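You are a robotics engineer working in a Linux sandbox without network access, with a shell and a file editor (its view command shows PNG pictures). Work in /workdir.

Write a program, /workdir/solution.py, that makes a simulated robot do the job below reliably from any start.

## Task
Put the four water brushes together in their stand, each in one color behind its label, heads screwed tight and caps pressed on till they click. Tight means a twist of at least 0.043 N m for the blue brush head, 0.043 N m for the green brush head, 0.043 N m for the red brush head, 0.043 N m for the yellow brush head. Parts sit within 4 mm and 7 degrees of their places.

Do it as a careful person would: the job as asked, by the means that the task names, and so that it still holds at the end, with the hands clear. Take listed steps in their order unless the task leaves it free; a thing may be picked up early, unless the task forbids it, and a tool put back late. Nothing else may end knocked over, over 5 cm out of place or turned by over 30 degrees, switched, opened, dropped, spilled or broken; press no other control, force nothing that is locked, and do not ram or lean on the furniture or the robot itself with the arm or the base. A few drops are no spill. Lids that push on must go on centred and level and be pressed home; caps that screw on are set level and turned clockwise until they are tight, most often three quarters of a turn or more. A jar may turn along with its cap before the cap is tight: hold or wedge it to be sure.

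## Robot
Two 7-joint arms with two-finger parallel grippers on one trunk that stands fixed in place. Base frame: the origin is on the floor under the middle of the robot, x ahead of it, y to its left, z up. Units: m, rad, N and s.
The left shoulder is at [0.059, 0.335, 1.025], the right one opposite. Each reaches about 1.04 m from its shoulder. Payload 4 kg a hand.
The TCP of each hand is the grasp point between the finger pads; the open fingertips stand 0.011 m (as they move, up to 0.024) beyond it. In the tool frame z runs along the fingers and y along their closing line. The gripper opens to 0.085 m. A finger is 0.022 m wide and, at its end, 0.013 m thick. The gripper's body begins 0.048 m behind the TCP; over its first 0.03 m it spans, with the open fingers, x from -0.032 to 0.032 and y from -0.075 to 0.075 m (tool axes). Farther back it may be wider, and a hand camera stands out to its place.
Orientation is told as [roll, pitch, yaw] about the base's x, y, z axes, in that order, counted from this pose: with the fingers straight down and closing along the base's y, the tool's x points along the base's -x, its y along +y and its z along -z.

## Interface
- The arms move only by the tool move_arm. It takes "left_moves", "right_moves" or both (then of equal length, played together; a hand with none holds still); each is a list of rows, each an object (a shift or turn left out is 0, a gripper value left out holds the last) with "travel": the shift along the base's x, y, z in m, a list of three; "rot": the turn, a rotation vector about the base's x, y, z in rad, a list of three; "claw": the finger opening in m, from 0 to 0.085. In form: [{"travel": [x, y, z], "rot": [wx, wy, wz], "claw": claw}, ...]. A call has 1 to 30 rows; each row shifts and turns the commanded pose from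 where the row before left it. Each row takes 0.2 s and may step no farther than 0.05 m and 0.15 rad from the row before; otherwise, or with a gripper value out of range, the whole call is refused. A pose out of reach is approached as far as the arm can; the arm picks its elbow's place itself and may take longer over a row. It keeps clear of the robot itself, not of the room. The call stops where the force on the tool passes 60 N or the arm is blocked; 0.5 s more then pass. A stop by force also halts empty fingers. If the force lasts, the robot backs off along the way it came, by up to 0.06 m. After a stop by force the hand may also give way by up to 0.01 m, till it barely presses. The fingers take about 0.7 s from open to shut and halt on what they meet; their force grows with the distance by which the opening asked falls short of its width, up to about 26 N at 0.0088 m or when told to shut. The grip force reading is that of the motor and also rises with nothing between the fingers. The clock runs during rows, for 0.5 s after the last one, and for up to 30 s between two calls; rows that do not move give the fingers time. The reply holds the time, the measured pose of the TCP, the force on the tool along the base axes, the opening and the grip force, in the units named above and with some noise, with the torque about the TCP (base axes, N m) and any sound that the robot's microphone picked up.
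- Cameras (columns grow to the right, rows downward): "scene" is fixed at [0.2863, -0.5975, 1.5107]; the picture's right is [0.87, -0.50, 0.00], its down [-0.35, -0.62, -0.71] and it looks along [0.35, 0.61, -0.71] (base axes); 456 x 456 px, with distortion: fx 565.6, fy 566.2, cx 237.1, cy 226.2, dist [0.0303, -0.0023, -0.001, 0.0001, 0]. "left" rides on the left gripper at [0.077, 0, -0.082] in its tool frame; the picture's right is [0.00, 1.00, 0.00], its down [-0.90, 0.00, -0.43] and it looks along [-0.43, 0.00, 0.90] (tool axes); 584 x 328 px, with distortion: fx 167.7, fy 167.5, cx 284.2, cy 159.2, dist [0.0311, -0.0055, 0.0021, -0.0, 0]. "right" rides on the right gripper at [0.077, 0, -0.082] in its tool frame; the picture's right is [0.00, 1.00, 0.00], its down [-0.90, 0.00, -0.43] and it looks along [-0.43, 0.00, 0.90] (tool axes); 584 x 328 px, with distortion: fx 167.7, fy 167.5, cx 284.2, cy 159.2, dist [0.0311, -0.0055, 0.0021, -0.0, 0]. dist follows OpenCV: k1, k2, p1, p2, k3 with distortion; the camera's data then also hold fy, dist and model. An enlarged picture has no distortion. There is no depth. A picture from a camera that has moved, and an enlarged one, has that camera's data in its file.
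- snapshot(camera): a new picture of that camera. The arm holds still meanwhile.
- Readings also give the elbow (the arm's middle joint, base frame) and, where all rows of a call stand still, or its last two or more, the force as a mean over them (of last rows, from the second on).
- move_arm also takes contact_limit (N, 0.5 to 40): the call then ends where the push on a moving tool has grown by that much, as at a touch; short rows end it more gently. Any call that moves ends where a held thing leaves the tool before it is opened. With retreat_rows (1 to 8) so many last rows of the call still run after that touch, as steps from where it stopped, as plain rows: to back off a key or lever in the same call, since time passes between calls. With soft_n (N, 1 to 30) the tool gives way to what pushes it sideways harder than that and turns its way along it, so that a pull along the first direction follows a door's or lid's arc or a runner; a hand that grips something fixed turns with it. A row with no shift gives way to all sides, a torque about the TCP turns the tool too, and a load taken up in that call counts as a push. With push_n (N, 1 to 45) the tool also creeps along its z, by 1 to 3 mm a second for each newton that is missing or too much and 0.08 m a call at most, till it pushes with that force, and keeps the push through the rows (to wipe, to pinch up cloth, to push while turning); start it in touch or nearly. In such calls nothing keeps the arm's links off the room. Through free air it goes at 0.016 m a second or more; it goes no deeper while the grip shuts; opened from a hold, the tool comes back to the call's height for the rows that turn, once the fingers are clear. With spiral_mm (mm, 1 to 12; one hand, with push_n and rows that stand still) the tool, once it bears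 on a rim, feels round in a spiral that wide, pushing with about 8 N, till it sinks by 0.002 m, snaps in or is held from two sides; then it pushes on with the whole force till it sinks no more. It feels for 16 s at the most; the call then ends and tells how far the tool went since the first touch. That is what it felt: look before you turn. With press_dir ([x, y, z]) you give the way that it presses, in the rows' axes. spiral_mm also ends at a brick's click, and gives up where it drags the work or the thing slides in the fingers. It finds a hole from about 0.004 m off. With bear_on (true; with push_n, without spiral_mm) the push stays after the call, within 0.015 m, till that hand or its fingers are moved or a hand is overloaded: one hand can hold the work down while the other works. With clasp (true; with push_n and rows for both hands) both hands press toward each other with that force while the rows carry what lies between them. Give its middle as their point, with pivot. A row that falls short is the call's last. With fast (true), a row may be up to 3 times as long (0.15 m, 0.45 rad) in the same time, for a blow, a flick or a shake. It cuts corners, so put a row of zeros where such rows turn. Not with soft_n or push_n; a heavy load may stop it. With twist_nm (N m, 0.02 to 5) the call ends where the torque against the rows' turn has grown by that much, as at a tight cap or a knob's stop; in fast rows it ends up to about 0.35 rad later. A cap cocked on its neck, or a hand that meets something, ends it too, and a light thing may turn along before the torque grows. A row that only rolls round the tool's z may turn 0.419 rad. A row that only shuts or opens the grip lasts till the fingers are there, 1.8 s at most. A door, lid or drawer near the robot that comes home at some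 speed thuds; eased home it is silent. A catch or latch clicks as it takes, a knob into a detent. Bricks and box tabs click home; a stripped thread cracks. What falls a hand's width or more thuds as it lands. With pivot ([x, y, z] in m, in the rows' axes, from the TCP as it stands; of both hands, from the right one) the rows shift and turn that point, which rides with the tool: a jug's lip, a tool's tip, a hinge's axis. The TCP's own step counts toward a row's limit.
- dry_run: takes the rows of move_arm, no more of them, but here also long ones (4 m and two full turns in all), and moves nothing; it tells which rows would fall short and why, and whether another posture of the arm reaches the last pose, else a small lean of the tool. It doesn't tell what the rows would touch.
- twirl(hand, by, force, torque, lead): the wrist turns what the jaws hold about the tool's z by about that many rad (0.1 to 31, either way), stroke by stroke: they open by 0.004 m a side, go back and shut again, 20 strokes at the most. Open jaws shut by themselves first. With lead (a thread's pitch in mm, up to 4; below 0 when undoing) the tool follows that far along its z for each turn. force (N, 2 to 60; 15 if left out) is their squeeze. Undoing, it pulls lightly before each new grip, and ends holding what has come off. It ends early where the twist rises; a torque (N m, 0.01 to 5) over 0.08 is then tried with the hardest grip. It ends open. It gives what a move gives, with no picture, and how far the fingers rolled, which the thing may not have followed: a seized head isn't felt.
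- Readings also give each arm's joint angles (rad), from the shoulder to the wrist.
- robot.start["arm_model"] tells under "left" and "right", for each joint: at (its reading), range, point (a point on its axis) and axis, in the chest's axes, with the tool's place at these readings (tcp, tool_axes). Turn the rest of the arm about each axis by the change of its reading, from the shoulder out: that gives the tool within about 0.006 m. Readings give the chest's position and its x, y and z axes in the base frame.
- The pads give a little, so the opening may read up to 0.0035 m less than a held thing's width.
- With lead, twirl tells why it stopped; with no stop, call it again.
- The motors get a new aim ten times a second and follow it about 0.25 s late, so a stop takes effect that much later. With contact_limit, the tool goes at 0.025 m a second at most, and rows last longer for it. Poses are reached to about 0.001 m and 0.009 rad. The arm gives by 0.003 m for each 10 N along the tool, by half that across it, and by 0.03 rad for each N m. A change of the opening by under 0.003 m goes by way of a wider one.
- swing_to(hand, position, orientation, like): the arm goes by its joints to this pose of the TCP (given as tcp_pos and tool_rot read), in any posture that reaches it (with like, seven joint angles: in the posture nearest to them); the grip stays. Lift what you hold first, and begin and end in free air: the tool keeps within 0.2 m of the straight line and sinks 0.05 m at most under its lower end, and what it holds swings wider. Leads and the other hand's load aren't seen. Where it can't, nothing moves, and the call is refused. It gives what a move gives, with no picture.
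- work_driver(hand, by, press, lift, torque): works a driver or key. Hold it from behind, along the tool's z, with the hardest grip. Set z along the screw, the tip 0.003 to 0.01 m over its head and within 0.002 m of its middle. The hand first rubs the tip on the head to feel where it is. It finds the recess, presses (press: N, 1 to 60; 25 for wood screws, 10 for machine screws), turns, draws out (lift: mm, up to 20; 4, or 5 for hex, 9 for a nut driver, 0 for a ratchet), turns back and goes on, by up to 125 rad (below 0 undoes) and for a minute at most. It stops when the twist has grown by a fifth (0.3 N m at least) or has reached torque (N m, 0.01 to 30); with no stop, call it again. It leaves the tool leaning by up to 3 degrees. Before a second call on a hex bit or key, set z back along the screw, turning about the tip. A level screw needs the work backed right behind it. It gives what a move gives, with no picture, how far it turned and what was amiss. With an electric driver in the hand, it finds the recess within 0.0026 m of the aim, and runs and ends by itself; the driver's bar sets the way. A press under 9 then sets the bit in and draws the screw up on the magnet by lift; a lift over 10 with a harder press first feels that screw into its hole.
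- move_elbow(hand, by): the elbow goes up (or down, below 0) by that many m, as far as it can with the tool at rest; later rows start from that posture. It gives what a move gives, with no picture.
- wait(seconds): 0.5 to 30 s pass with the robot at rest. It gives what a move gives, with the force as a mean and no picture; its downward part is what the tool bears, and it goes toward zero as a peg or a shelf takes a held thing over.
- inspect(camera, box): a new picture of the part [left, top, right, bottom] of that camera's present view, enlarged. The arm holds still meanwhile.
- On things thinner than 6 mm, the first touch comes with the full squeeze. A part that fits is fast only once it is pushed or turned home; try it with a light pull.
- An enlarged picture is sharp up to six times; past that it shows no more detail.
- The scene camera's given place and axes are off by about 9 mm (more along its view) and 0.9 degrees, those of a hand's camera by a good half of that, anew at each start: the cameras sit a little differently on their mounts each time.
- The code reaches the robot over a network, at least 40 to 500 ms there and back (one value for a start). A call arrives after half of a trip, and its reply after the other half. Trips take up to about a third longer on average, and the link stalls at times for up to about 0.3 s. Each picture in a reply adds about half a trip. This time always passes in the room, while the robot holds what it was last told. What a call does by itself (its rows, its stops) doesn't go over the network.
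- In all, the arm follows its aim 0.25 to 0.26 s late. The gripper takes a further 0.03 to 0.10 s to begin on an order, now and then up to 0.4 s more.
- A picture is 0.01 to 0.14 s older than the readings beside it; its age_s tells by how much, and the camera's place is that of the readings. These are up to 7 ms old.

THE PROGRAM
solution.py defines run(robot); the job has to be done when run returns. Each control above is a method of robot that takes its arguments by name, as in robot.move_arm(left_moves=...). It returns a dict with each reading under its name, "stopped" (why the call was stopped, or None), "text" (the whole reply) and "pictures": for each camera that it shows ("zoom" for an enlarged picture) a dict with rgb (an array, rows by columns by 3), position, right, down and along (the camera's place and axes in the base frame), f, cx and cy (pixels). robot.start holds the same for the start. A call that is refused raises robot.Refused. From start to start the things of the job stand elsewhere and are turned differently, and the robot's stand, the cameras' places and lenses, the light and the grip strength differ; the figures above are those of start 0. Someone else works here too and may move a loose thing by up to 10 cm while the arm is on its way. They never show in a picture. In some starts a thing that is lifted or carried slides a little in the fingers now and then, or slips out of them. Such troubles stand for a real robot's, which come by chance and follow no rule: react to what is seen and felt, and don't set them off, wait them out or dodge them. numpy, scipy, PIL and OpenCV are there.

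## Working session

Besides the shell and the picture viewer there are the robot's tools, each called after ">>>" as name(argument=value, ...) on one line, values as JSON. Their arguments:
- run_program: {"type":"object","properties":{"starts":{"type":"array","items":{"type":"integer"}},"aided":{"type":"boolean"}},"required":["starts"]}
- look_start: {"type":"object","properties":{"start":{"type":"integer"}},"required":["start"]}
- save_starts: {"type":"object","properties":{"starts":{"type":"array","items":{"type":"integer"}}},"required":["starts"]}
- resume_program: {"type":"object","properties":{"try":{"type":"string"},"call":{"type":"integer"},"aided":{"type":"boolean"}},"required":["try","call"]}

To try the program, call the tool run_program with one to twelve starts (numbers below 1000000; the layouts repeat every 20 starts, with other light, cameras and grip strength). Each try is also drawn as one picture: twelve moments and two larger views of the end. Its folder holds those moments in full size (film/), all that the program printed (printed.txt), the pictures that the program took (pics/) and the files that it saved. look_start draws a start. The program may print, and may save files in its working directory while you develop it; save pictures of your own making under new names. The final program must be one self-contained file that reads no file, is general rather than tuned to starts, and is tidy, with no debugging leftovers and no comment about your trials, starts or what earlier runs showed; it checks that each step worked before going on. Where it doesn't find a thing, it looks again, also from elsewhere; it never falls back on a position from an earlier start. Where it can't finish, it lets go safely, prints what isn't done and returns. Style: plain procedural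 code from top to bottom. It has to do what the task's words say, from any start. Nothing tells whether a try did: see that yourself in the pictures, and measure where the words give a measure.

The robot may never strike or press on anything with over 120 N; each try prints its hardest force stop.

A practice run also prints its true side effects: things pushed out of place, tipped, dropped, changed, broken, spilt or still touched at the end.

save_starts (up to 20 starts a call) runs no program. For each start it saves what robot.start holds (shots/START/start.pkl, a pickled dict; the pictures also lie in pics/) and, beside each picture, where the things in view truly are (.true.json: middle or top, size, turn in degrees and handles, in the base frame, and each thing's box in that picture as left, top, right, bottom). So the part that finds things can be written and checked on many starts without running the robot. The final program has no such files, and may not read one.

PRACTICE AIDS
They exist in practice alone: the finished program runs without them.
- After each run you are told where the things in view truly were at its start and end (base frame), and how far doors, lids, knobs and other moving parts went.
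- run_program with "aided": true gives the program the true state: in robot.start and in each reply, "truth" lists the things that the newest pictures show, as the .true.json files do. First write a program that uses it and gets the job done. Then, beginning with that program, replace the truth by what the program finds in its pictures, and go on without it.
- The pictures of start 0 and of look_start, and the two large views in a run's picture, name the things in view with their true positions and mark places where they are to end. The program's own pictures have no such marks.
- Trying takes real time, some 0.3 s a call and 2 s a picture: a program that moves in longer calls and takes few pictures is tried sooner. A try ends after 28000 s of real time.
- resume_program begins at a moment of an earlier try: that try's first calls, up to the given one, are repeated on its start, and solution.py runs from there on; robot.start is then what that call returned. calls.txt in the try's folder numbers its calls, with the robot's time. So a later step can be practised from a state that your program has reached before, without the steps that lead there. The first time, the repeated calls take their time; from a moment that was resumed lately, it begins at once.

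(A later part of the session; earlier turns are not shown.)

```bash
cd /workdir; cat src/a_base.py src/b_motion.py
```

```text
"""Puts four water brushes together in their stand: all barrels, then all heads, then all caps.

One hand carries a part while the other hand's camera watches from the side. Things are found by
fitting the outlines of their shapes to their colour in the pictures. A pose is a pair
(position, rotation matrix) in the base frame; angles are in degrees.
"""
import itertools

import cv2
import numpy as np
from scipy.ndimage import uniform_filter1d
from scipy.spatial.transform import Rotation

MM = 0.001
AHEAD, ACROSS, UP = np.eye(3)
CORNERS = np.vstack([np.eye(3), -np.eye(3)])
KINDS = ("barrel", "head", "cap")
OTHER = {"left": "right", "right": "left"}
SIDE = {"left": 1, "right": -1}

# Hue, hue tolerance and least saturation of each colour.
COLOURS = {"blue": (212, 24, 0.28), "green": (120, 31, 0.31), "red": (4, 12, 0.45), "yellow": (51, 13, 0.54)}

# A part is a stack of convex pieces (coloured or not, rings); a ring is (height, half width,
# half depth, corner radius) in mm. A part's origin is the middle of its bottom end.
SHAPES = {
    "barrel": [(True, [(0, 8, 5.5, 3.7), (1.2, 9, 6.5, 4.7), (77, 9, 6.5, 4.7), (82, 7.3, 5.3, 4)]),
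               (True, [(82, 3.8, 3.8, 3.8), (87.2, 3.8, 3.8, 3.8), (90, 3, 3, 3)])],
    "head": [(True, [(0, 6.9, 6.9, 6.9), (1.2, 7.9, 7.9, 7.9), (21.5, 7.9, 7.9, 7.9), (22.5, 6.9, 6.9, 6.9)]),
             (False, [(22.5, 4.3, 4.3, 4.3), (30, 4.3, 4.3, 4.3), (38.7, 1.8, 1.8, 1.8)])],
    "cap": [(True, [(0, 6.75, 6.75, 6.75), (4.5, 6.75, 6.75, 6.75)]),
            (False, [(4.5, 6.75, 6.75, 6.75), (8.8, 6.75, 6.75, 6.75)]),
            (True, [(8.8, 6.75, 6.75, 6.75), (40.5, 6.75, 6.75, 6.75), (42, 5.5, 5.5, 5.5)])],
}

# Measures of the parts: the shaft is what can be gripped, the free end what the fingers leave clear below.
LENGTH = {"barrel": 90 * MM, "head": 54 * MM, "cap": 42 * MM}
SHAFT = {"barrel": 82 * MM, "head": 22.5 * MM, "cap": 42 * MM}
WIDTH = {"barrel": 18 * MM, "head": 16 * MM, "cap": 13.5 * MM}
THICKNESS = {"barrel": 13 * MM, "head": 16 * MM, "cap": 13.5 * MM}
COLOUR_MIDDLE = {"barrel": 43 * MM, "head": 11 * MM, "cap": 25 * MM}
FREE_END = {"barrel": 38 * MM, "head": 7.5 * MM, "cap": 17 * MM}

# Heights over the floor of a hole at which a part first meets its place and at which it is home,
# and how far it has to sink from the first to be caught there.
MOUTH = {"barrel": 30.1 * MM, "head": 90 * MM, "cap": 136 * MM}
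SEAT = {"barrel": 0.0, "head": 82 * MM, "cap": 104 * MM}
CAUGHT = {"barrel": 6 * MM, "head": 1.1 * MM, "cap": 20 * MM}

# The torque of a tight head (N m), the torque for each degree that a grip gives, and the angle by
# which a barrel can turn either way in its hole.
TIGHT, SPRING, PLAY = 0.043, 0.038, 5.5

# How much wider than a part the fingers open, how high over its place a part is looked at, how far
# the open hand rises to get clear of a part, and the tilts of the tool against a part's axis.
GAP, HOVER, WITHDRAWAL = 15 * MM, 14 * MM, 55 * MM
TILTS = [0] + [sign * tilt for tilt in (8, 15, 22, 30, 38, 47, 55, 65, 75, 88, 105) for sign in (1, -1)]

# The cost from which on a grip does not serve to mount a part.
MAKESHIFT = 12

# The table's height is taken to be the usual one until the stand on it has been measured.
USUAL_TABLE = 0.76

# The stand's frame has its origin in the middle of its top, x along the row and y toward the holes.
STAND_HEIGHT = 42.1 * MM
STAND_HALF = np.array([125, 50]) * MM
SLOTS = np.array([-90, -30, 30, 90]) * MM
LABEL = (24 * MM, 6.5 * MM, 2 * MM)
LABEL_Y, HOLE_Y = -26.7 * MM, 7 * MM
BOARD, RESTS = 8 * MM, 16 * MM

# The arm's lengths and the ranges that it is used in; the middle of the pads and the camera in the tool frame.
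UPPER_ARM, FOREARM, HAND_LENGTH = 0.4208, 0.3143, 0.3095
FARTHEST_ASIDE = 0.64
JOINT_LOW = np.array([-110, 8, 22, -165, 10, -163])
JOINT_HIGH = np.array([110, 110, 141, 165, 112, 163])
PADS = np.array([0.0, 0.0, 0.015])
CAMERA_PLACE = np.array([0.077, 0.0, -0.082])
CAMERA_AXES = np.array([[0, 1, 0], [-0.9026, 0, -0.4305], [-0.4305, 0, 0.9026]]).T

ROBOT = {}      # the link to the robot and the places of its shoulders
READINGS = {}   # the newest readings
MOUNT = {}      # for each hand, how its camera differs from what is told of it
LOAD = {}       # for each hand, the part in it
SCENE = {}      # the table's height, the stand's pose and the order of its labels
LOOSE = []      # the parts that were seen lying or standing about
STACKED = {}    # for each colour, how many parts are in the stand
DONE = set()    # the (kind, colour) that were checked to be home


class Setback(Exception):
    """A step did not come out as it should."""


# ---------------------------------------------------------------- geometry

def turn(axis, degrees):
    return Rotation.from_rotvec(np.radians(degrees) * np.asarray(axis, float)).as_matrix()


def rotvec(rotation):
    return Rotation.from_matrix(rotation).as_rotvec()


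def unit(vector):
    return vector / np.linalg.norm(vector)


def arccos(cosine):
    return np.degrees(np.arccos(np.clip(cosine, -1, 1)))


def azimuth(vector):
    return np.degrees(np.arctan2(vector[1], vector[0]))


def direction(bearing, elevation=0.0):
    a, e = np.radians([bearing, elevation])
    return np.array([np.cos(e) * np.cos(a), np.cos(e) * np.sin(a), np.sin(e)])


def wrap(degrees, period=360):
    return (degrees + period / 2) % period - period / 2


def attitude(yaw, tilt):
    """Tool rotation with level jaws; at yaw 0 a positive tilt points the fingers forward."""
    across, fingers = direction(yaw + 90), direction(yaw, tilt - 90)
    return np.column_stack([direction(yaw + 180, -tilt), across, fingers])


def yaw_of(rotation):
    return azimuth(rotation[:, 1]) - 90


def place(pose, points):
    return pose[0] + np.asarray(points) @ pose[1].T


def compose(a, b):
    return place(a, b[0]), a[1] @ b[1]


def inverse(pose):
    return -pose[0] @ pose[1], pose[1].T


def shifted(pose, shift):
    return pose[0] + shift, pose[1]


def ring(height, half_width, half_depth, corner):
    angles = np.radians(np.arange(6, 360, 12))
    rays = np.column_stack([np.cos(angles), np.sin(angles)])
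    outline = np.sign(rays) * [half_width - corner, half_depth - corner] + corner * rays
    return np.column_stack([outline, np.full(len(rays), height)])


def body(kind, above=0.0):
    """The pieces of a part, from this height on."""
    return [(coloured, np.maximum(MM * np.vstack([ring(*r) for r in rings]), [-1, -1, above]))
            for coloured, rings in SHAPES[kind]]


def label_body(colour):
    return [(True, ring(0, *LABEL) + [SCENE["slots"][colour], LABEL_Y, 0])]


def socket(colour, height=0.0):
    """The upright pose at this height over the floor of a colour's hole."""
    return compose(SCENE["stand"], (np.array([SCENE["slots"][colour], HOLE_Y, height - MOUTH["barrel"]]), np.eye(3)))


# ---------------------------------------------------------------- the hands and the room they need

def tool_pose(hand):
    rotation = Rotation.from_euler("xyz", READINGS[hand + "_tool_rot"]).as_matrix() @ attitude(0, 0)
    return np.array(READINGS[hand + "_tcp_pos"]), rotation


def wrist_of(pose):
    return place(pose, -HAND_LENGTH * UP)


def hand_boxes(opening):
    """Boxes (lower corner, upper corner) in the tool frame that enclose the hand; the pads come first."""
    half, tip = opening / 2, 0.0237 - 0.0127 * (max(opening, 0) / 0.085) ** 2.3
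    finger = np.array([[[-0.011, half, tip - 0.0375], [0.011, half + 0.0075, tip]],
                       [[-0.011, half + 0.005, tip - 0.045], [0.011, half + 0.014, tip - 0.006]],
                       [[-0.0195, half, -0.06], [0.0195, half + 0.034, tip - 0.042]]])
    mirrored = finger.copy()
    mirrored[:, :, 1] = -finger[:, ::-1, 1]
    rest = [[[-0.032, -0.06, -0.078], [0.032, 0.06, -0.048]],
            [[-0.04, -0.06, -0.15], [0.04, 0.06, -0.078]],
            [[0.058, -0.02, -0.12], [0.108, 0.02, -0.068]],
            [[-0.047, -0.048, -0.22], [0.085, 0.048, -0.15]],
            [[-0.047, -0.047, -0.35], [0.047, 0.047, -0.22]]]
    return np.concatenate([np.stack([finger, mirrored], axis=1).reshape(6, 2, 3), rest])


def bulk(hand):
    """The hand's boxes with one more for the part in it."""
    boxes, part = hand_boxes(READINGS[hand + "_width"]), LOAD[hand]
    if part is None:
        return boxes
    ends = place(part["grip"], [0 * UP, LENGTH[part["kind"]] * UP])
    return np.concatenate([boxes, [[ends.min(axis=0) - 0.007, ends.max(axis=0) + 0.007]]])


def lowest(pose, boxes):
    return pose[0][2] + np.minimum(boxes[:, 0] * pose[1][2], boxes[:, 1] * pose[1][2]).sum(axis=1).min()


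def balls_at(points, radius):
    return np.column_stack([points, np.full(len(points), radius)])


def part_balls(kind, pose):
    heights = np.arange(0.006, LENGTH[kind] - 0.002, 0.006)
    radii = np.where((kind == "head") & (heights > 0.025), 0.004, WIDTH[kind] / 2)
    return np.column_stack([place(pose, np.outer(heights, UP)), radii])


def forearm_balls(hand, pose):
    swivel, lean = posture(hand, pose)[:2]
    elbow = ROBOT[hand + " shoulder"] + UPPER_ARM * direction(swivel, 90 - lean)
    return balls_at(np.linspace(elbow, wrist_of(pose), 8), 0.052)


def arm_balls(hand, pose):
    """Balls (x, y, z, radius) that fill a forearm and its hand with narrowly opened fingers."""
    side = [[0, 0.02, 0.006, 0.019], [0, 0.03, -0.036, 0.03], [0, 0.022, -0.08, 0.046], [0, 0.022, -0.125, 0.048]]
    balls = np.vstack([side, np.multiply(side, [1, -1, 1, 1]), [0.083, 0, -0.094, 0.035], [0.045, 0, -0.185, 0.055],
                       [[0, 0, z, 0.055] for z in np.arange(-0.16, -0.36, -0.04)]])
    return np.vstack([np.column_stack([place(pose, balls[:, :3]), balls[:, 3]]), forearm_balls(hand, pose)])


def other_arm(hand):
    return arm_balls(OTHER[hand], tool_pose(OTHER[hand]))


def leaflet_at(foot):
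    """Balls that fill the leaflet, which stands at this point of the table and leans away."""
    sheet = [(0.03 + 0.6 * z, y, z) for y in np.linspace(-0.2, 0.2, 15) for z in np.linspace(0, 0.26, 10)]
    return balls_at(np.add([*foot[:2], SCENE["table"]], sheet), 0.03)


def obstacles(skip=None):
    """Balls that fill the stand, the leaflet, the brushes and the loose parts, but for one colour or part."""
    balls = [np.zeros((1, 4))]
    if "stand" in SCENE:
        top = [(x, y, -0.008) for x in np.linspace(-0.119, 0.119, 21) for y in np.linspace(-0.044, 0.044, 8)]
        balls += [balls_at(place(SCENE["stand"], top), 0.008), SCENE["leaflet"]]
        balls += [part_balls(kind, socket(colour, SEAT[kind]))
                  for colour in COLOURS if colour != skip for kind in KINDS[:STACKED[colour]]]
    balls += [part_balls(part["kind"], part["pose"]) for part in LOOSE if part is not skip]
    return np.vstack(balls)


def clearance(pose, boxes, balls):
    local = place(inverse(pose), balls[:, :3])[:, None]
    beyond = np.maximum(boxes[:, 0] - local, local - boxes[:, 1])
    distance = np.linalg.norm(np.maximum(beyond, 0), axis=2) + np.minimum(beyond.max(axis=2), 0)
    return (distance.min(axis=1) - balls[:, 3]).min()


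def arm_clearance(hand, pose, boxes, balls):
    forearm = forearm_balls(hand, pose)[:, None]
    gaps = np.linalg.norm(forearm[..., :3] - balls[:, :3], axis=2) - forearm[..., 3] - balls[:, 3]
    return min(clearance(pose, boxes, balls), gaps.min())


def posture(hand, pose):
    """The angles of the joints 1, 2 and 4 to 7 that reach a pose with the elbow at its highest."""
    wrist = wrist_of(pose) - ROBOT[hand + " shoulder"]
    span = np.linalg.norm(wrist)
    lean = arccos(wrist[2] / span) - arccos((span ** 2 + UPPER_ARM ** 2 - FOREARM ** 2) / (2 * span * UPPER_ARM))
    bend = arccos((span ** 2 - UPPER_ARM ** 2 - FOREARM ** 2) / (2 * UPPER_ARM * FOREARM))
    local = attitude(azimuth(wrist), 180 - lean - bend).T @ pose[1]
    return np.array([azimuth(wrist), lean, bend,
                     -azimuth(local[:, 2]), arccos(local[2, 2]), azimuth(local[2])])


def pose_at(hand, joints):
    swivel, lean, bend, roll, pitch, spin = joints
    forearm = attitude(swivel, 180 - lean - bend)
    rotation = forearm @ Rotation.from_euler("ZYZ", [-roll, pitch, 180 - spin], degrees=True).as_matrix()
    arm = UPPER_ARM * direction(swivel, 90 - lean) + FOREARM * forearm[:, 2] + HAND_LENGTH * rotation[:, 2]
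    return ROBOT[hand + " shoulder"] + arm, rotation


def joint_angles(hand, joints):
    """A posture as the seven readings of that arm, in degrees."""
    return np.insert(joints, 2, 0) * np.where(np.arange(7) % 2, 1, -SIDE[hand])


def in_reach(hand, *poses, spare=0):
    """Whether the arm reaches these poses one after the other and keeps away from the sides of the room."""
    postures = np.array([posture(hand, pose) for pose in poses])
    return (((postures > JOINT_LOW + spare) & (postures < JOINT_HIGH - spare)).all()
            and (abs(np.diff(postures, axis=0)) < 90).all()
            and all(max(abs(pose[0][1]), abs(wrist_of(pose)[1])) < FARTHEST_ASIDE for pose in poses))


# ---------------------------------------------------------------- moving

def loose_part(part, pose, floor):
    return {"kind": part["kind"], "colour": part["colour"], "pose": pose, "floor": floor, "score": 1}


def call(control, **arguments):
    """Runs a control of the robot; a part that leaves the fingers is a setback."""
    reply = getattr(ROBOT["link"], control)(**arguments)
    READINGS.update(reply)
    for hand, part in LOAD.items():
        if part is not None and READINGS[hand + "_width"] < 6 * MM:
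            set_opening(hand, WIDTH[part["kind"]] + GAP)
            below = np.append(place(tool_pose(hand), PADS)[:2], SCENE["table"])
            LOOSE.append(loose_part(part, (below + COLOUR_MIDDLE[part["kind"]] * ACROSS, turn(AHEAD, 90)), below[2]))
            raise Setback("it left the fingers")
    return reply


def play(hand, rows, may_stop=False, **options):
    for first in range(0, len(rows), 30):
        reply = call("move_arm", **{hand + "_moves": rows[first:first + 30]}, **options)
        if reply["stopped"] and not may_stop:
            raise Setback(reply["stopped"])
        if reply["stopped"]:
            break
    return reply


def rows_through(poses):
    return [{"travel": (b[0] - a[0]).tolist(), "rot": rotvec(b[1] @ a[1].T).tolist()}
            for a, b in zip(poses, poses[1:])]


def line(start, goal, step):
    shift, spin = goal[0] - start[0], rotvec(goal[1] @ start[1].T)
    count = int(max(np.linalg.norm(shift) / step, np.linalg.norm(spin) / 0.14)) + 1
    return [(start[0] + s * shift, Rotation.from_rotvec(s * spin).as_matrix() @ start[1])
            for s in np.linspace(0, 1, count + 1)]


def move_to(hand, goal, step=0.035, **options):
    return play(hand, rows_through(line(tool_pose(hand), goal, step)), **options)


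def move_by(hand, shift, step=0.035, **options):
    return move_to(hand, shifted(tool_pose(hand), shift), step, **options)


def set_opening(hand, opening):
    LOAD[hand] = None
    play(hand, [{"claw": opening}], may_stop=True)


def settle(hand, goal, tolerance):
    """Creeps up on a pose; the arm overshoots small corrections, so each takes out only a share."""
    for _ in range(5):
        now = tool_pose(hand)
        miss, spin = goal[0] - now[0], rotvec(goal[1] @ now[1].T)
        weighted = np.linalg.norm(miss * [1, 1, 0.4])
        askew = np.linalg.norm(spin) > 0.012
        if weighted < tolerance and not askew:
            return
        share = 0.75 if weighted > 1.5 * MM else 0.5
        move_to(hand, (now[0] + share * miss, Rotation.from_rotvec(0.6 * askew * spin).as_matrix() @ now[1]))


def swing(hand, pose, angles):
    """Goes by the joints to a pose, in the posture nearest to seven angles; tells whether there was a way."""
    orientation = Rotation.from_matrix(pose[1] @ attitude(0, 0).T).as_euler("xyz")
    try:
        reply = call("swing_to", hand=hand, position=pose[0].tolist(), orientation=orientation.tolist(),
                     like=np.radians(angles).tolist())
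    except ROBOT["link"].Refused:
        return False
    if reply["stopped"]:
        raise Setback(reply["stopped"])
    return True


def swing_between(hand, start, goal, splits=2):
    """Goes from one posture to the next, in halves if need be; tells whether there was a way."""
    if swing(hand, pose_at(hand, goal), joint_angles(hand, goal)):
        return True
    middle = (start + goal) / 2
    return splits > 0 and all(swing_between(hand, *half, splits - 1) for half in ((start, middle), (middle, goal)))


def raise_elbow(hand):
    """Brings the arm into the posture that ways are planned for, in steps so small that the tool stays put."""
    pose, now = tool_pose(hand), np.degrees(READINGS[hand + "_joint angles"])
    steps = np.linspace(now, joint_angles(hand, posture(hand, pose)), int(abs(now[2]) / 14 + 1.5))
    return all(swing(hand, pose, angles) for angles in steps[1:])


def raised(hand, pose, floor, boxes):
    """The pose lifted until all of the hand is over the floor, and drawn into reach."""
    lifted = shifted(pose, max(0, floor - lowest(pose, boxes)) * UP)
    outward = direction(posture(hand, pose)[0])
    choices = (shifted(lifted, step * outward) for step in sorted(np.arange(-15, 16) / 100, key=abs))
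    return next((choice for choice in choices if in_reach(hand, choice)), lifted)


def postures_between(first, last, strides):
    return np.linspace(first, last, int(max(abs(last - first) / strides)) + 2)


def crossings(hand, start, goal, floor, boxes):
    """Ways between two poses as lists of postures; a part is carried in a straight line if the arm can do so."""
    strides = np.array([45, 45, 45, 70, 70, 140]) * (1 if LOAD[hand] is None else 0.6)
    stages = postures_between(posture(hand, start), posture(hand, goal), strides)
    if LOAD[hand] is not None:
        straight = [raised(hand, (point, pose_at(hand, joints)[1]), floor, boxes)
                    for point, joints in zip(np.linspace(start[0], goal[0], len(stages)), stages)]
        if in_reach(hand, *straight):
            yield [posture(hand, pose) for pose in straight]
    yield stages


def route(hand, goal, least):
    """The postures of the lowest clear crossing from above the tool to above the goal, or None."""
    start, boxes = tool_pose(hand), bulk(hand)
    balls = np.vstack([obstacles(), other_arm(hand)])
    for floor in SCENE["table"] + np.arange(least, 0.3, 0.015):
        up, down = raised(hand, start, floor, boxes), raised(hand, goal, floor, boxes)
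        legs = [[arm_clearance(hand, pose, boxes, balls) for pose in line(end, over, 0.01)]
                for end, over in ((start, up), (goal, down))]
        if not in_reach(hand, goal, down) or any(min(leg) < min(leg[0], 0.01) - 0.004 for leg in legs):
            continue
        for stages in crossings(hand, up, down, floor, boxes):
            poses = (pose_at(hand, joints) for first, last in zip(stages, stages[1:])
                     for joints in postures_between(first, last, [1, 1, 1, 2, 2, 5]))
            if all(lowest(pose, boxes) > SCENE["table"] + 0.068 and arm_clearance(hand, pose, boxes, balls)
                   > min(0.014, 0.004 + np.linalg.norm(pose[0] - up[0]) / 5) for pose in poses):
                return stages
    return None


def travel(hand, goal):
    """Goes up, across and down to the goal; tells whether there was a clear way."""
    usual = joint_angles(hand, posture(hand, tool_pose(hand)))
    twisted = abs(np.degrees(READINGS[hand + "_joint angles"]) - usual)[4:].max() > 90
    stages = route(hand, goal, 0.25 if twisted else 0.075)
    if stages is None:
        return False
    up, down = pose_at(hand, stages[0]), pose_at(hand, stages[-1])
    if np.linalg.norm(up[0] - tool_pose(hand)[0]) > 3 * MM:
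        move_to(hand, up)
    if not (raise_elbow(hand) and all(swing_between(hand, *leg) for leg in zip(stages, stages[1:]))):
        return False
    if np.linalg.norm(down[0] - goal[0]) > 2 * MM:
        play(hand, rows_through(line(down, goal, 0.02)), contact_limit=6)
    return True


def withdraw(hand):
    """Takes a hand out to its side, with a part in it over the table; tells whether there was a way."""
    position = np.array([SCENE["stand"][0][0] if LOAD[hand] else 0.46, 0.38 * SIDE[hand], SCENE["table"] + 0.22])
    rotations = [tool_pose(hand)[1]] * bool(LOAD[hand]) + [attitude(yaw * SIDE[hand], 0) for yaw in (120, 40, 200)]
    return any(travel(hand, (position, rotation)) for rotation in rotations)


def park(hand):
    if not (withdraw(hand) or withdraw(OTHER[hand]) and withdraw(hand)):
        raise Setback(f"the {hand} hand finds no way out")
```

```bash
cd /workdir; cat src/c_vision.py
```

```text
# ---------------------------------------------------------------- pictures

def camera_pose(hand, tool):
    mount = MOUNT[hand]
    nominal = compose(tool, (CAMERA_PLACE, CAMERA_AXES))
    return compose(nominal, (mount[:3], Rotation.from_rotvec(mount[3:6]).as_matrix()))


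def eye(view, mount=None):
    mount = MOUNT[view["hand"]] if mount is None else mount
    return compose(view["told"], (mount[:3], Rotation.from_rotvec(mount[3:6]).as_matrix()))


def project(view, points, mount=None):
    mount = MOUNT[view["hand"]] if mount is None else mount
    local = place(inverse(eye(view, mount)), points)
    return view["centre"] + view["f"] * (1 + mount[6]) * local[..., :2] / np.maximum(local[..., 2:], 0.004)


def on_level(view, pixel, height):
    """Where the ray through a pixel meets the level plane at this height."""
    origin, axes = eye(view)
    ray = axes @ np.append((pixel - view["centre"]) / (view["f"] * (1 + MOUNT[view["hand"]][6])), 1)
    return origin + ray * (height - origin[2]) / min(ray[2], -1e-3)


def pixels_per_metre(view, point):
    return view["f"] / max(place(inverse(eye(view)), point)[2], 0.02)


def ramp(values, width):
    return np.clip(values / width + 0.5, 0, 1)


def make_view(hand, shot, screens):
    """A picture with a map of each colour, in which dim reflections beside a coloured thing do not count."""
    axes = Rotation.from_matrix(np.column_stack([shot["right"], shot["down"], shot["along"]])).as_matrix()
    smooth = cv2.GaussianBlur(shot["rgb"].astype(np.float32), (0, 0), 0.8)
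    hue, saturation, value = cv2.split(cv2.cvtColor(smooth, cv2.COLOR_RGB2HSV))
    chroma, paint = saturation * value, {}
    for colour, (middle, spread, least) in COLOURS.items():
        match = ramp(spread - abs(wrap(hue - middle)), 5) * ramp(saturation - least, 0.12) * ramp(chroma - 5, 4)
        strongest_near = cv2.dilate(match * chroma, np.ones((31, 31), np.uint8))
        paint[colour] = match * ramp(chroma / (strongest_near + 1) - 0.2, 0.1)
    return {"hand": hand, "told": (place(tool_pose(hand), CAMERA_PLACE), axes), "f": shot["f"],
            "centre": np.array([shot["cx"], shot["cy"]]), "smooth": smooth, "paint": paint,
            "wood": (abs(hue - 24) < 20) & (saturation > 0.3), "glare": value > 245, "screens": screens}


def picture(hand, points, margin):
    """An enlarged picture of these points and a margin around them."""
    call("wait", seconds=0.5)
    lens = ROBOT["link"].start["pictures"][hand]
    size = np.array(lens["rgb"].shape[1::-1])
    padded = np.reshape(points, (-1, 1, 3)) + margin * CORNERS
    local = place(inverse(camera_pose(hand, tool_pose(hand))), padded.reshape(-1, 3))
    pixels = np.clip([lens["cx"], lens["cy"]] + lens["f"] * local[:, :2] / np.maximum(local[:, 2:], 0.02), 0, size)
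    half = size * max((np.ptp(pixels, axis=0) / size).max(), 1 / 5.8) / 2
    middle = np.clip((pixels.min(axis=0) + pixels.max(axis=0)) / 2, half, size - half)
    box = [int(round(edge)) for edge in (*(middle - half), *(middle + half))]
    shot = call("inspect", camera=hand, box=box)["pictures"]["zoom"]
    hands = [place(tool_pose(side), list(itertools.product(*box.T)))
             for side in SIDE for box in hand_boxes(READINGS[side + "_width"])[:7]]
    brushes = [place(socket(colour, SEAT[kind]), 1.05 * points) for colour in COLOURS
               for kind in KINDS[:STACKED[colour]] for _, points in body(kind, MOUTH[kind] * (kind == "barrel"))]
    return make_view(hand, shot, (hands, brushes))


def viewpoints(hand, points, bearings, elevation, distance):
    """Tool poses from which the camera sees all the points clear of the fingers, the best ones first."""
    now, boxes = posture(hand, tool_pose(hand)), bulk(hand)
    rotations = np.array([attitude(yaw, tilt) for yaw in range(0, 360, 15) for tilt in range(-50, 61, 10)])
    options = []
    for (rank, bearing), higher, farther in itertools.product(enumerate(bearings), (0, 10, 20), (0, 0.04, 0.08)):
        origin = points[0] + (distance + farther) * direction(bearing, elevation + higher)
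        sight = (points - origin) @ rotations @ CAMERA_AXES
        across, down = (sight[..., :2] / np.maximum(sight[..., 2:], MM)).T
        for k in np.flatnonzero(((abs(across) < 1.2) & (down > -0.82) & (down < 0.05)).all(axis=0)):
            pose = (origin - rotations[k] @ CAMERA_PLACE, rotations[k])
            if lowest(pose, boxes) > SCENE["table"] + 0.07 and in_reach(hand, pose):
                joints = posture(hand, pose)
                cost = (rank / 4 + higher / 8 + farther / 0.05 + across[0, k] ** 2 + (down[0, k] + 0.3) ** 2
                        + abs(joints - now).max() / 150 + max(0, 30 - joints[4]) / 20)
                options.append((cost, pose))
    return [pose for _, pose in sorted(options, key=lambda option: option[0])]


def in_sight(points, origin, screens):
    sight = np.linspace(points, [origin], 25)[4:].reshape(-1, 1, 3)
    return (np.linalg.norm(sight - screens[:, :3], axis=2) - screens[:, 3]).min() > 0.007


def look(hand, points, bearings, elevation, distance, reserved=()):
    """Brings the camera to about this elevation and distance from the first point; tells whether it got there.

    Nothing may hide the first two points. The bearings come in the order of preference. The reserved
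    poses are kept free for the other hand, which will be in the first of them when the picture is taken.
    """
    points, boxes = np.array(points), bulk(hand)
    poses = viewpoints(hand, points, bearings, elevation, distance)
    for _ in range(2):
        balls = [obstacles()] + [arm_balls(OTHER[hand], pose) for pose in (*reserved, tool_pose(OTHER[hand]))]
        screens, balls = np.vstack(balls[:2]), np.vstack(balls)
        screens = screens[np.linalg.norm(screens[:, :2] - points[0, :2], axis=1) > 0.035]
        other_wrist = wrist_of(tool_pose(OTHER[hand]))
        suitable = (pose for pose in poses if SIDE[hand] * (wrist_of(pose) - other_wrist)[1] > 0
                    and arm_clearance(hand, pose, boxes, balls) > 0.016
                    and in_sight(points[:2], place(pose, CAMERA_PLACE), screens))
        if any(travel(hand, pose) for pose in itertools.islice(suitable, 12)):
            return True
        park(OTHER[hand])
    return False


# ---------------------------------------------------------------- fitting outlines

def sample(image, pixels):
    pixels = np.asarray(pixels, np.float32)
    grid = pixels.reshape(-1, 1, 2) if pixels.ndim == 2 else pixels
    values = cv2.remap(image, grid[..., 0], grid[..., 1], cv2.INTER_LINEAR, borderMode=cv2.BORDER_REPLICATE)
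    return values[:, 0] if pixels.ndim == 2 else values


def fill(mask, pixels, value):
    hull = cv2.convexHull(np.clip(pixels, -3000, 3000).astype(np.float32))
    cv2.fillConvexPoly(mask, np.round(hull * 16).astype(np.int32), value, shift=4)


def behind_stand(point, origin):
    """Whether a point lies beside the stand, before a wall of it that is turned away from the origin."""
    point, origin = place(inverse(SCENE["stand"]), [point, origin])
    beyond = abs(point[:2]) - STAND_HALF
    wall = beyond.argmax()
    return point[2] < -0.01 and beyond[wall] > 0 and np.sign(point[wall]) * origin[wall] < STAND_HALF[wall]


def draw(view, pieces, pose, mount=None):
    """An image of the body: 1 where its colour shows, 2 where another piece does, 3 where it is hidden."""
    origin = eye(view)[0]
    mask = np.zeros(view["glare"].shape, np.uint8)
    rays = np.array([place(pose, points.mean(axis=0)) - origin for _, points in pieces])
    for k in np.argsort(-np.linalg.norm(rays, axis=1)):
        fill(mask, project(view, place(pose, pieces[k][1]), mount), 1 if pieces[k][0] else 2)
    for screens, axes, margin in zip(view["screens"], (3, 2), (4 * MM, -8 * MM)):
        for corners in screens:
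            behind = np.linalg.norm((corners.mean(axis=0) - origin)[:axes]) - np.linalg.norm(rays.mean(axis=0)[:axes])
            if behind < margin and place(inverse(eye(view)), corners)[:, 2].min() > 0.01:
                fill(mask, project(view, corners), 3)
    if behind_stand(origin + rays[0], origin):
        block = list(itertools.product(*zip(-STAND_HALF, STAND_HALF), (-STAND_HEIGHT, 0)))
        fill(mask, project(view, place(SCENE["stand"], block)), 3)
    mask[:3], mask[-3:], mask[:, :3], mask[:, -3:] = 3, 3, 3, 3
    return mask


def mask_at(mask, pixels):
    columns, rows = np.clip(np.round(pixels).astype(int), 0, np.array(mask.shape[::-1]) - 1).T
    return mask[rows, columns]


def outline(mask, pixels, wanted=1):
    """Spots on the visible outline, as a matrix that blends the corners, with outward normals."""
    corners = np.vstack(pixels)
    blends, normals, first = [], [], 0
    for piece in pixels:
        hull = first + cv2.convexHull(piece.astype(np.float32), returnPoints=False)[:, 0]
        first += len(piece)
        edges = corners[np.roll(hull, -1)] - corners[hull]
        lengths = np.linalg.norm(edges, axis=1) + 1e-9
        along = np.arange(0, lengths.sum(), max(2.5, lengths.sum() / 150))
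        k = np.searchsorted(np.cumsum(lengths)[:-1], along, side="right")
        share = 1 - (np.cumsum(lengths)[k] - along) / lengths[k]
        blend = np.zeros((len(k), len(corners)))
        blend[np.arange(len(k)), hull[k]] = 1 - share
        blend[np.arange(len(k)), np.roll(hull, -1)[k]] += share
        blends.append(blend)
        normals.append(edges[k][:, ::-1] * [1, -1] / lengths[k, None])
    blends, normals = np.vstack(blends), np.vstack(normals)
    ahead, behind = (mask_at(mask, blends @ corners + step * normals) for step in (1.8, -1.8))
    kept = ((ahead == wanted) != (behind == wanted)) & (ahead != 3) & (behind != 3)
    return blends[kept], (normals * np.where(behind == wanted, 1, -1)[:, None])[kept]


def find_edges(view, colour, spots, normals, scale, reach):
    """How far along each normal the colour's edge lies, in pixels, and how sure that is."""
    inner, outer = int(max(2, 1.8 * MM * scale)), int(max(2, MM * scale))
    reach = max(reach * scale, 0.6)
    half = int(2.5 * reach) + inner + 3
    steps = np.arange(-half, half + 1)
    probes = spots[:, None] + steps[:, None] * normals[:, None]
    slope = np.linalg.norm(np.gradient(sample(view["smooth"], probes), axis=1), axis=2)
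    before, after = np.roll(slope, 1, axis=1), np.roll(slope, -1, axis=1)
    weight = (slope >= before) * (slope > after) * slope ** 2 / (slope ** 2 + 12)
    if colour:
        paint = sample(view["paint"][colour], probes)
        inside = np.roll(uniform_filter1d(paint, inner, axis=1), (inner + 1) // 2, axis=1)
        outside = np.roll(uniform_filter1d(paint, outer, axis=1), -(outer // 2 + 2), axis=1)
        weight *= np.clip(2.5 * inside - 0.2, 0, 1) * (1 - outside) ** 2
    found = steps + np.clip(0.5 * (after - before) / (2 * slope - before - after + 1e-6), -0.5, 0.5)
    weight *= np.exp(-0.5 * (found / reach) ** 2) * (abs(steps) < half - inner)
    total = weight.sum(axis=1) + 1e-9
    return (weight * found).sum(axis=1) / total, total / (total + 0.2)


def fit(jobs, arrange, count, reach):
    """Fits unknowns, each of standard deviation 1, so that bodies cover their colour in the views.

    A job is (view, colour, pieces); arrange(unknowns) gives the bodies' pose and the camera's mount.
    """
    def pixels_at(unknowns):
        pose, mount = arrange(unknowns)
        return [[project(view, place(pose, points), mount) for _, points in pieces] for view, _, pieces in jobs]

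    unknowns = np.zeros(count)
    for reach in np.geomspace(reach, 0.18 * MM, 4 + int(2.5 * np.log2(reach / (0.18 * MM)))):
        pose, mount = arrange(unknowns)
        now = pixels_at(unknowns)
        nudged = [pixels_at(unknowns + 0.01 * step) for step in np.eye(count)]
        stiffness, pull = np.eye(count), -unknowns
        for k, (view, colour, pieces) in enumerate(jobs):
            blends, normals = outline(draw(view, pieces, pose, mount), now[k])
            if len(blends) < 5:
                continue
            corners, scale = np.vstack(now[k]), pixels_per_metre(view, place(pose, pieces[0][1].mean(axis=0)))
            offsets, weights = find_edges(view, colour, blends @ corners, normals, scale, reach)
            slopes = np.column_stack([(blends @ (np.vstack(other[k]) - corners) * normals).sum(axis=1) / 0.01
                                      for other in nudged])
            weights *= min(1, 25 / len(weights)) / (0.3 ** 2 + (0.3 * reach * scale) ** 2)
            stiffness = stiffness + slopes.T @ (weights[:, None] * slopes)
            pull = pull + slopes.T @ (weights * offsets)
        unknowns = unknowns + np.linalg.solve(stiffness, pull)
    return arrange(unknowns)


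def fit_pose(jobs, pose, shifts, turns, reach, pivot=None):
    """Fits a pose that is uncertain by these shifts (m) and these turns (degrees) about the pivot."""
    pivot = pose[0] if pivot is None else pivot
    shifts, turns = np.reshape(shifts, (-1, 3)), np.reshape(turns, (-1, 3))

    def arrange(unknowns):
        spin = turn(unknowns[len(shifts):] @ turns, 1)
        return (pivot + unknowns[:len(shifts)] @ shifts + spin @ (pose[0] - pivot), spin @ pose[1]), None

    return fit(jobs, arrange, len(shifts) + len(turns), reach)[0]


def agreement(view, colour, pieces, pose, wanted=1):
    """From 0 to 1: how well the picture shows this body at this pose."""
    pixels = [project(view, place(pose, points)) for _, points in pieces]
    mask = draw(view, pieces, pose)
    mask[view["glare"] & (mask == 1) & (view["paint"][colour] < 0.5)] = 3
    blends, normals = outline(mask, pixels, wanted)
    if len(blends) < 10 or not (mask == wanted).any():
        return 0.0
    scale = pixels_per_metre(view, place(pose, pieces[0][1].mean(axis=0)))
    sure = find_edges(view, colour if wanted == 1 else None, blends @ np.vstack(pixels), normals, scale, 0.3 * MM)[1]
    share = view["paint"][colour][mask == wanted].mean()
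    return min(1, 1.25 * sure.mean()) * (share if wanted == 1 else 1 - share)


def blobs(view, colour, height, thinnest):
    """Patches of a colour as (middle, length, bearing, image), laid onto the level plane at this height."""
    shape = np.array(view["glare"].shape[::-1])
    size = int(np.clip(thinnest * pixels_per_metre(view, on_level(view, shape / 2, height)), 1, 15))
    mask = cv2.morphologyEx((view["paint"][colour] > 0.5).astype(np.uint8), cv2.MORPH_OPEN,
                            cv2.getStructuringElement(cv2.MORPH_ELLIPSE, (size, size)))
    found = []
    for contour in cv2.findContours(mask, cv2.RETR_EXTERNAL, cv2.CHAIN_APPROX_SIMPLE)[0]:
        if cv2.contourArea(contour) > 15:
            hull = np.array([on_level(view, pixel, height)[:2] for pixel in cv2.convexHull(contour)[:, 0]])
            middle, sides, angle = cv2.minAreaRect(hull.astype(np.float32))
            image = cv2.drawContours(np.zeros_like(mask), [contour], 0, 1, -1) > 0
            found.append((np.array([*middle, height]), max(sides), angle + 90 * (sides[1] > sides[0]), image))
    return found


# ---------------------------------------------------------------- the stand and the cameras

def stand_agreement(view, pose):
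    """The mean agreement of the two labels that show best."""
    return np.mean(sorted(agreement(view, colour, label_body(colour), pose) for colour in COLOURS)[-2:])


def colour_share(view, bodies, pose):
    """The share of what is to be seen of these (colour, pieces) that has its colour."""
    values = np.concatenate([view["paint"][colour][(draw(view, pieces, pose) == 1) & ~view["glare"]]
                             for colour, pieces in bodies])
    return (values.sum() + 20) / (len(values) + 20)


def fit_stand(views, reach):
    """Corrects the stand's pose if one view shows it about there and none denies it; tells whether so."""
    labels = [(colour, label_body(colour)) for colour in COLOURS]
    pose = fit_pose([(view, *label) for view in views for label in labels], SCENE["stand"], reach * np.eye(3)[:2],
                    4 * UP, reach)
    if (max(stand_agreement(view, pose) for view in views) < 0.45
            or min(colour_share(view, labels, pose) for view in views) < 0.35):
        return False
    SCENE["stand"] = pose
    return True


def spot_stand(view):
    """Looks for the row of four labels with the wooden top behind it, and reads their order."""
    height = SCENE["table"] + STAND_HEIGHT
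    marks = [(colour, middle) for colour in COLOURS for middle, length, _, _ in blobs(view, colour, height, 4 * MM)
             if 0.025 < length < 0.07]
    patch = np.array([(x, LABEL_Y + y, 0) for x in np.linspace(-0.02, 0.02, 5) for y in (-0.002, 0.002)])
    top = np.array([(x, y, 0) for x in np.linspace(-0.115, 0.115, 12) for y in (-0.005, 0.025, 0.04)])
    orders = [tuple(SCENE["slots"])] if "slots" in SCENE else list(itertools.permutations(COLOURS))
    best = (3.1, None, None)
    for (first, a), (second, b) in itertools.permutations(marks, 2):
        for i, j in itertools.combinations(range(4), 2):
            if first == second or abs(np.linalg.norm(b - a) / (SLOTS[j] - SLOTS[i]) - 1) > 0.15:
                continue
            rotation = turn(UP, azimuth(b - a))
            pose = ((a + b) / 2 - rotation @ [(SLOTS[i] + SLOTS[j]) / 2, LABEL_Y, 0], rotation)
            labels = [project(view, place(pose, patch + [slot, 0, 0])) for slot in SLOTS]
            shown = {colour: [sample(view["paint"][colour], label).mean() for label in labels] for colour in COLOURS}
            wood = mask_at(view["wood"], project(view, place(pose, top))).mean()
            for order in orders:
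                score = sum(shown[colour][k] for k, colour in enumerate(order)) + wood
                if score > best[0]:
                    best = (score, pose, order)
    if best[1] is not None:
        SCENE["stand"], SCENE["slots"] = best[1], dict(zip(best[2], SLOTS))
        SCENE.setdefault("leaflet", leaflet_at(best[1][0] + 0.09 * AHEAD))
    return best[1] is not None


def find_stand(hand):
    """Looks down on the table from one place after another until the stand shows."""
    for x, y in ((0.5, 0), (0.56, 0.08), (0.42, -0.05), (0.52, 0.25), (0.52, -0.25)):
        pose = (np.array([x, y + 0.05 * SIDE[hand], SCENE["table"] + 0.3]), attitude(10 * SIDE[hand], 15))
        if travel(hand, raised(hand, pose, 0, bulk(hand))):
            area = [(x + ahead, y + aside, SCENE["table"]) for ahead in (-0.08, 0.24) for aside in (-0.2, 0.2)]
            if spot_stand(picture(hand, area, 0.0)):
                return
    raise Setback("the stand is not to be seen")


def calibration_views(hand):
    views = []
    labels = place(SCENE["stand"], [(slot, LABEL_Y, 0) for slot in SLOTS])
    for yaw, tilt, distance in ((20, 35, 0.2), (100, -22, 0.22), (170, -35, 0.19), (180, 0, 0.25), (265, 45, 0.19),
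                                (270, 60, 0.3), (320, 55, 0.22)):
        for share in (1, 0.7, 0.4, 0):
            rotation = attitude(yaw * SIDE[hand], share * tilt)
            sight = rotation @ CAMERA_AXES @ [0, -0.33, 0.94]
            pose = (labels.mean(axis=0) - distance * sight - rotation @ CAMERA_PLACE, rotation)
            pose = raised(hand, pose, SCENE["table"] + 0.09, bulk(hand))
            if posture(hand, pose)[4] > 20 and travel(hand, pose):
                views.append(picture(hand, labels, 0.035))
                break
    return views


def calibrate(hand):
    """Finds how the camera sits on its hand from views of the labels from several sides."""
    for _ in range(3):
        views, stand = calibration_views(hand), SCENE["stand"]

        def arrange(unknowns):
            pose = (stand[0] + unknowns[:3] * [0.01, 0.01, 0.005], turn(UP, 3 * unknowns[3]) @ stand[1])
            return pose, unknowns[4:] * [0.005, 0.005, 0.005, 0.008, 0.008, 0.008, 0.006]

        jobs = [(view, colour, label_body(colour)) for view in views for colour in COLOURS]
        SCENE["stand"], MOUNT[hand] = fit(jobs, arrange, 11, 9 * MM)
        if len(views) >= 4 and min(stand_agreement(view, SCENE["stand"]) for view in views) > 0.5:
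            SCENE["table"] = SCENE["stand"][0][2] - STAND_HEIGHT
            return
        MOUNT[hand] = np.zeros(7)
        find_stand(hand)
    raise Setback(f"the {hand} camera could not be calibrated")
```

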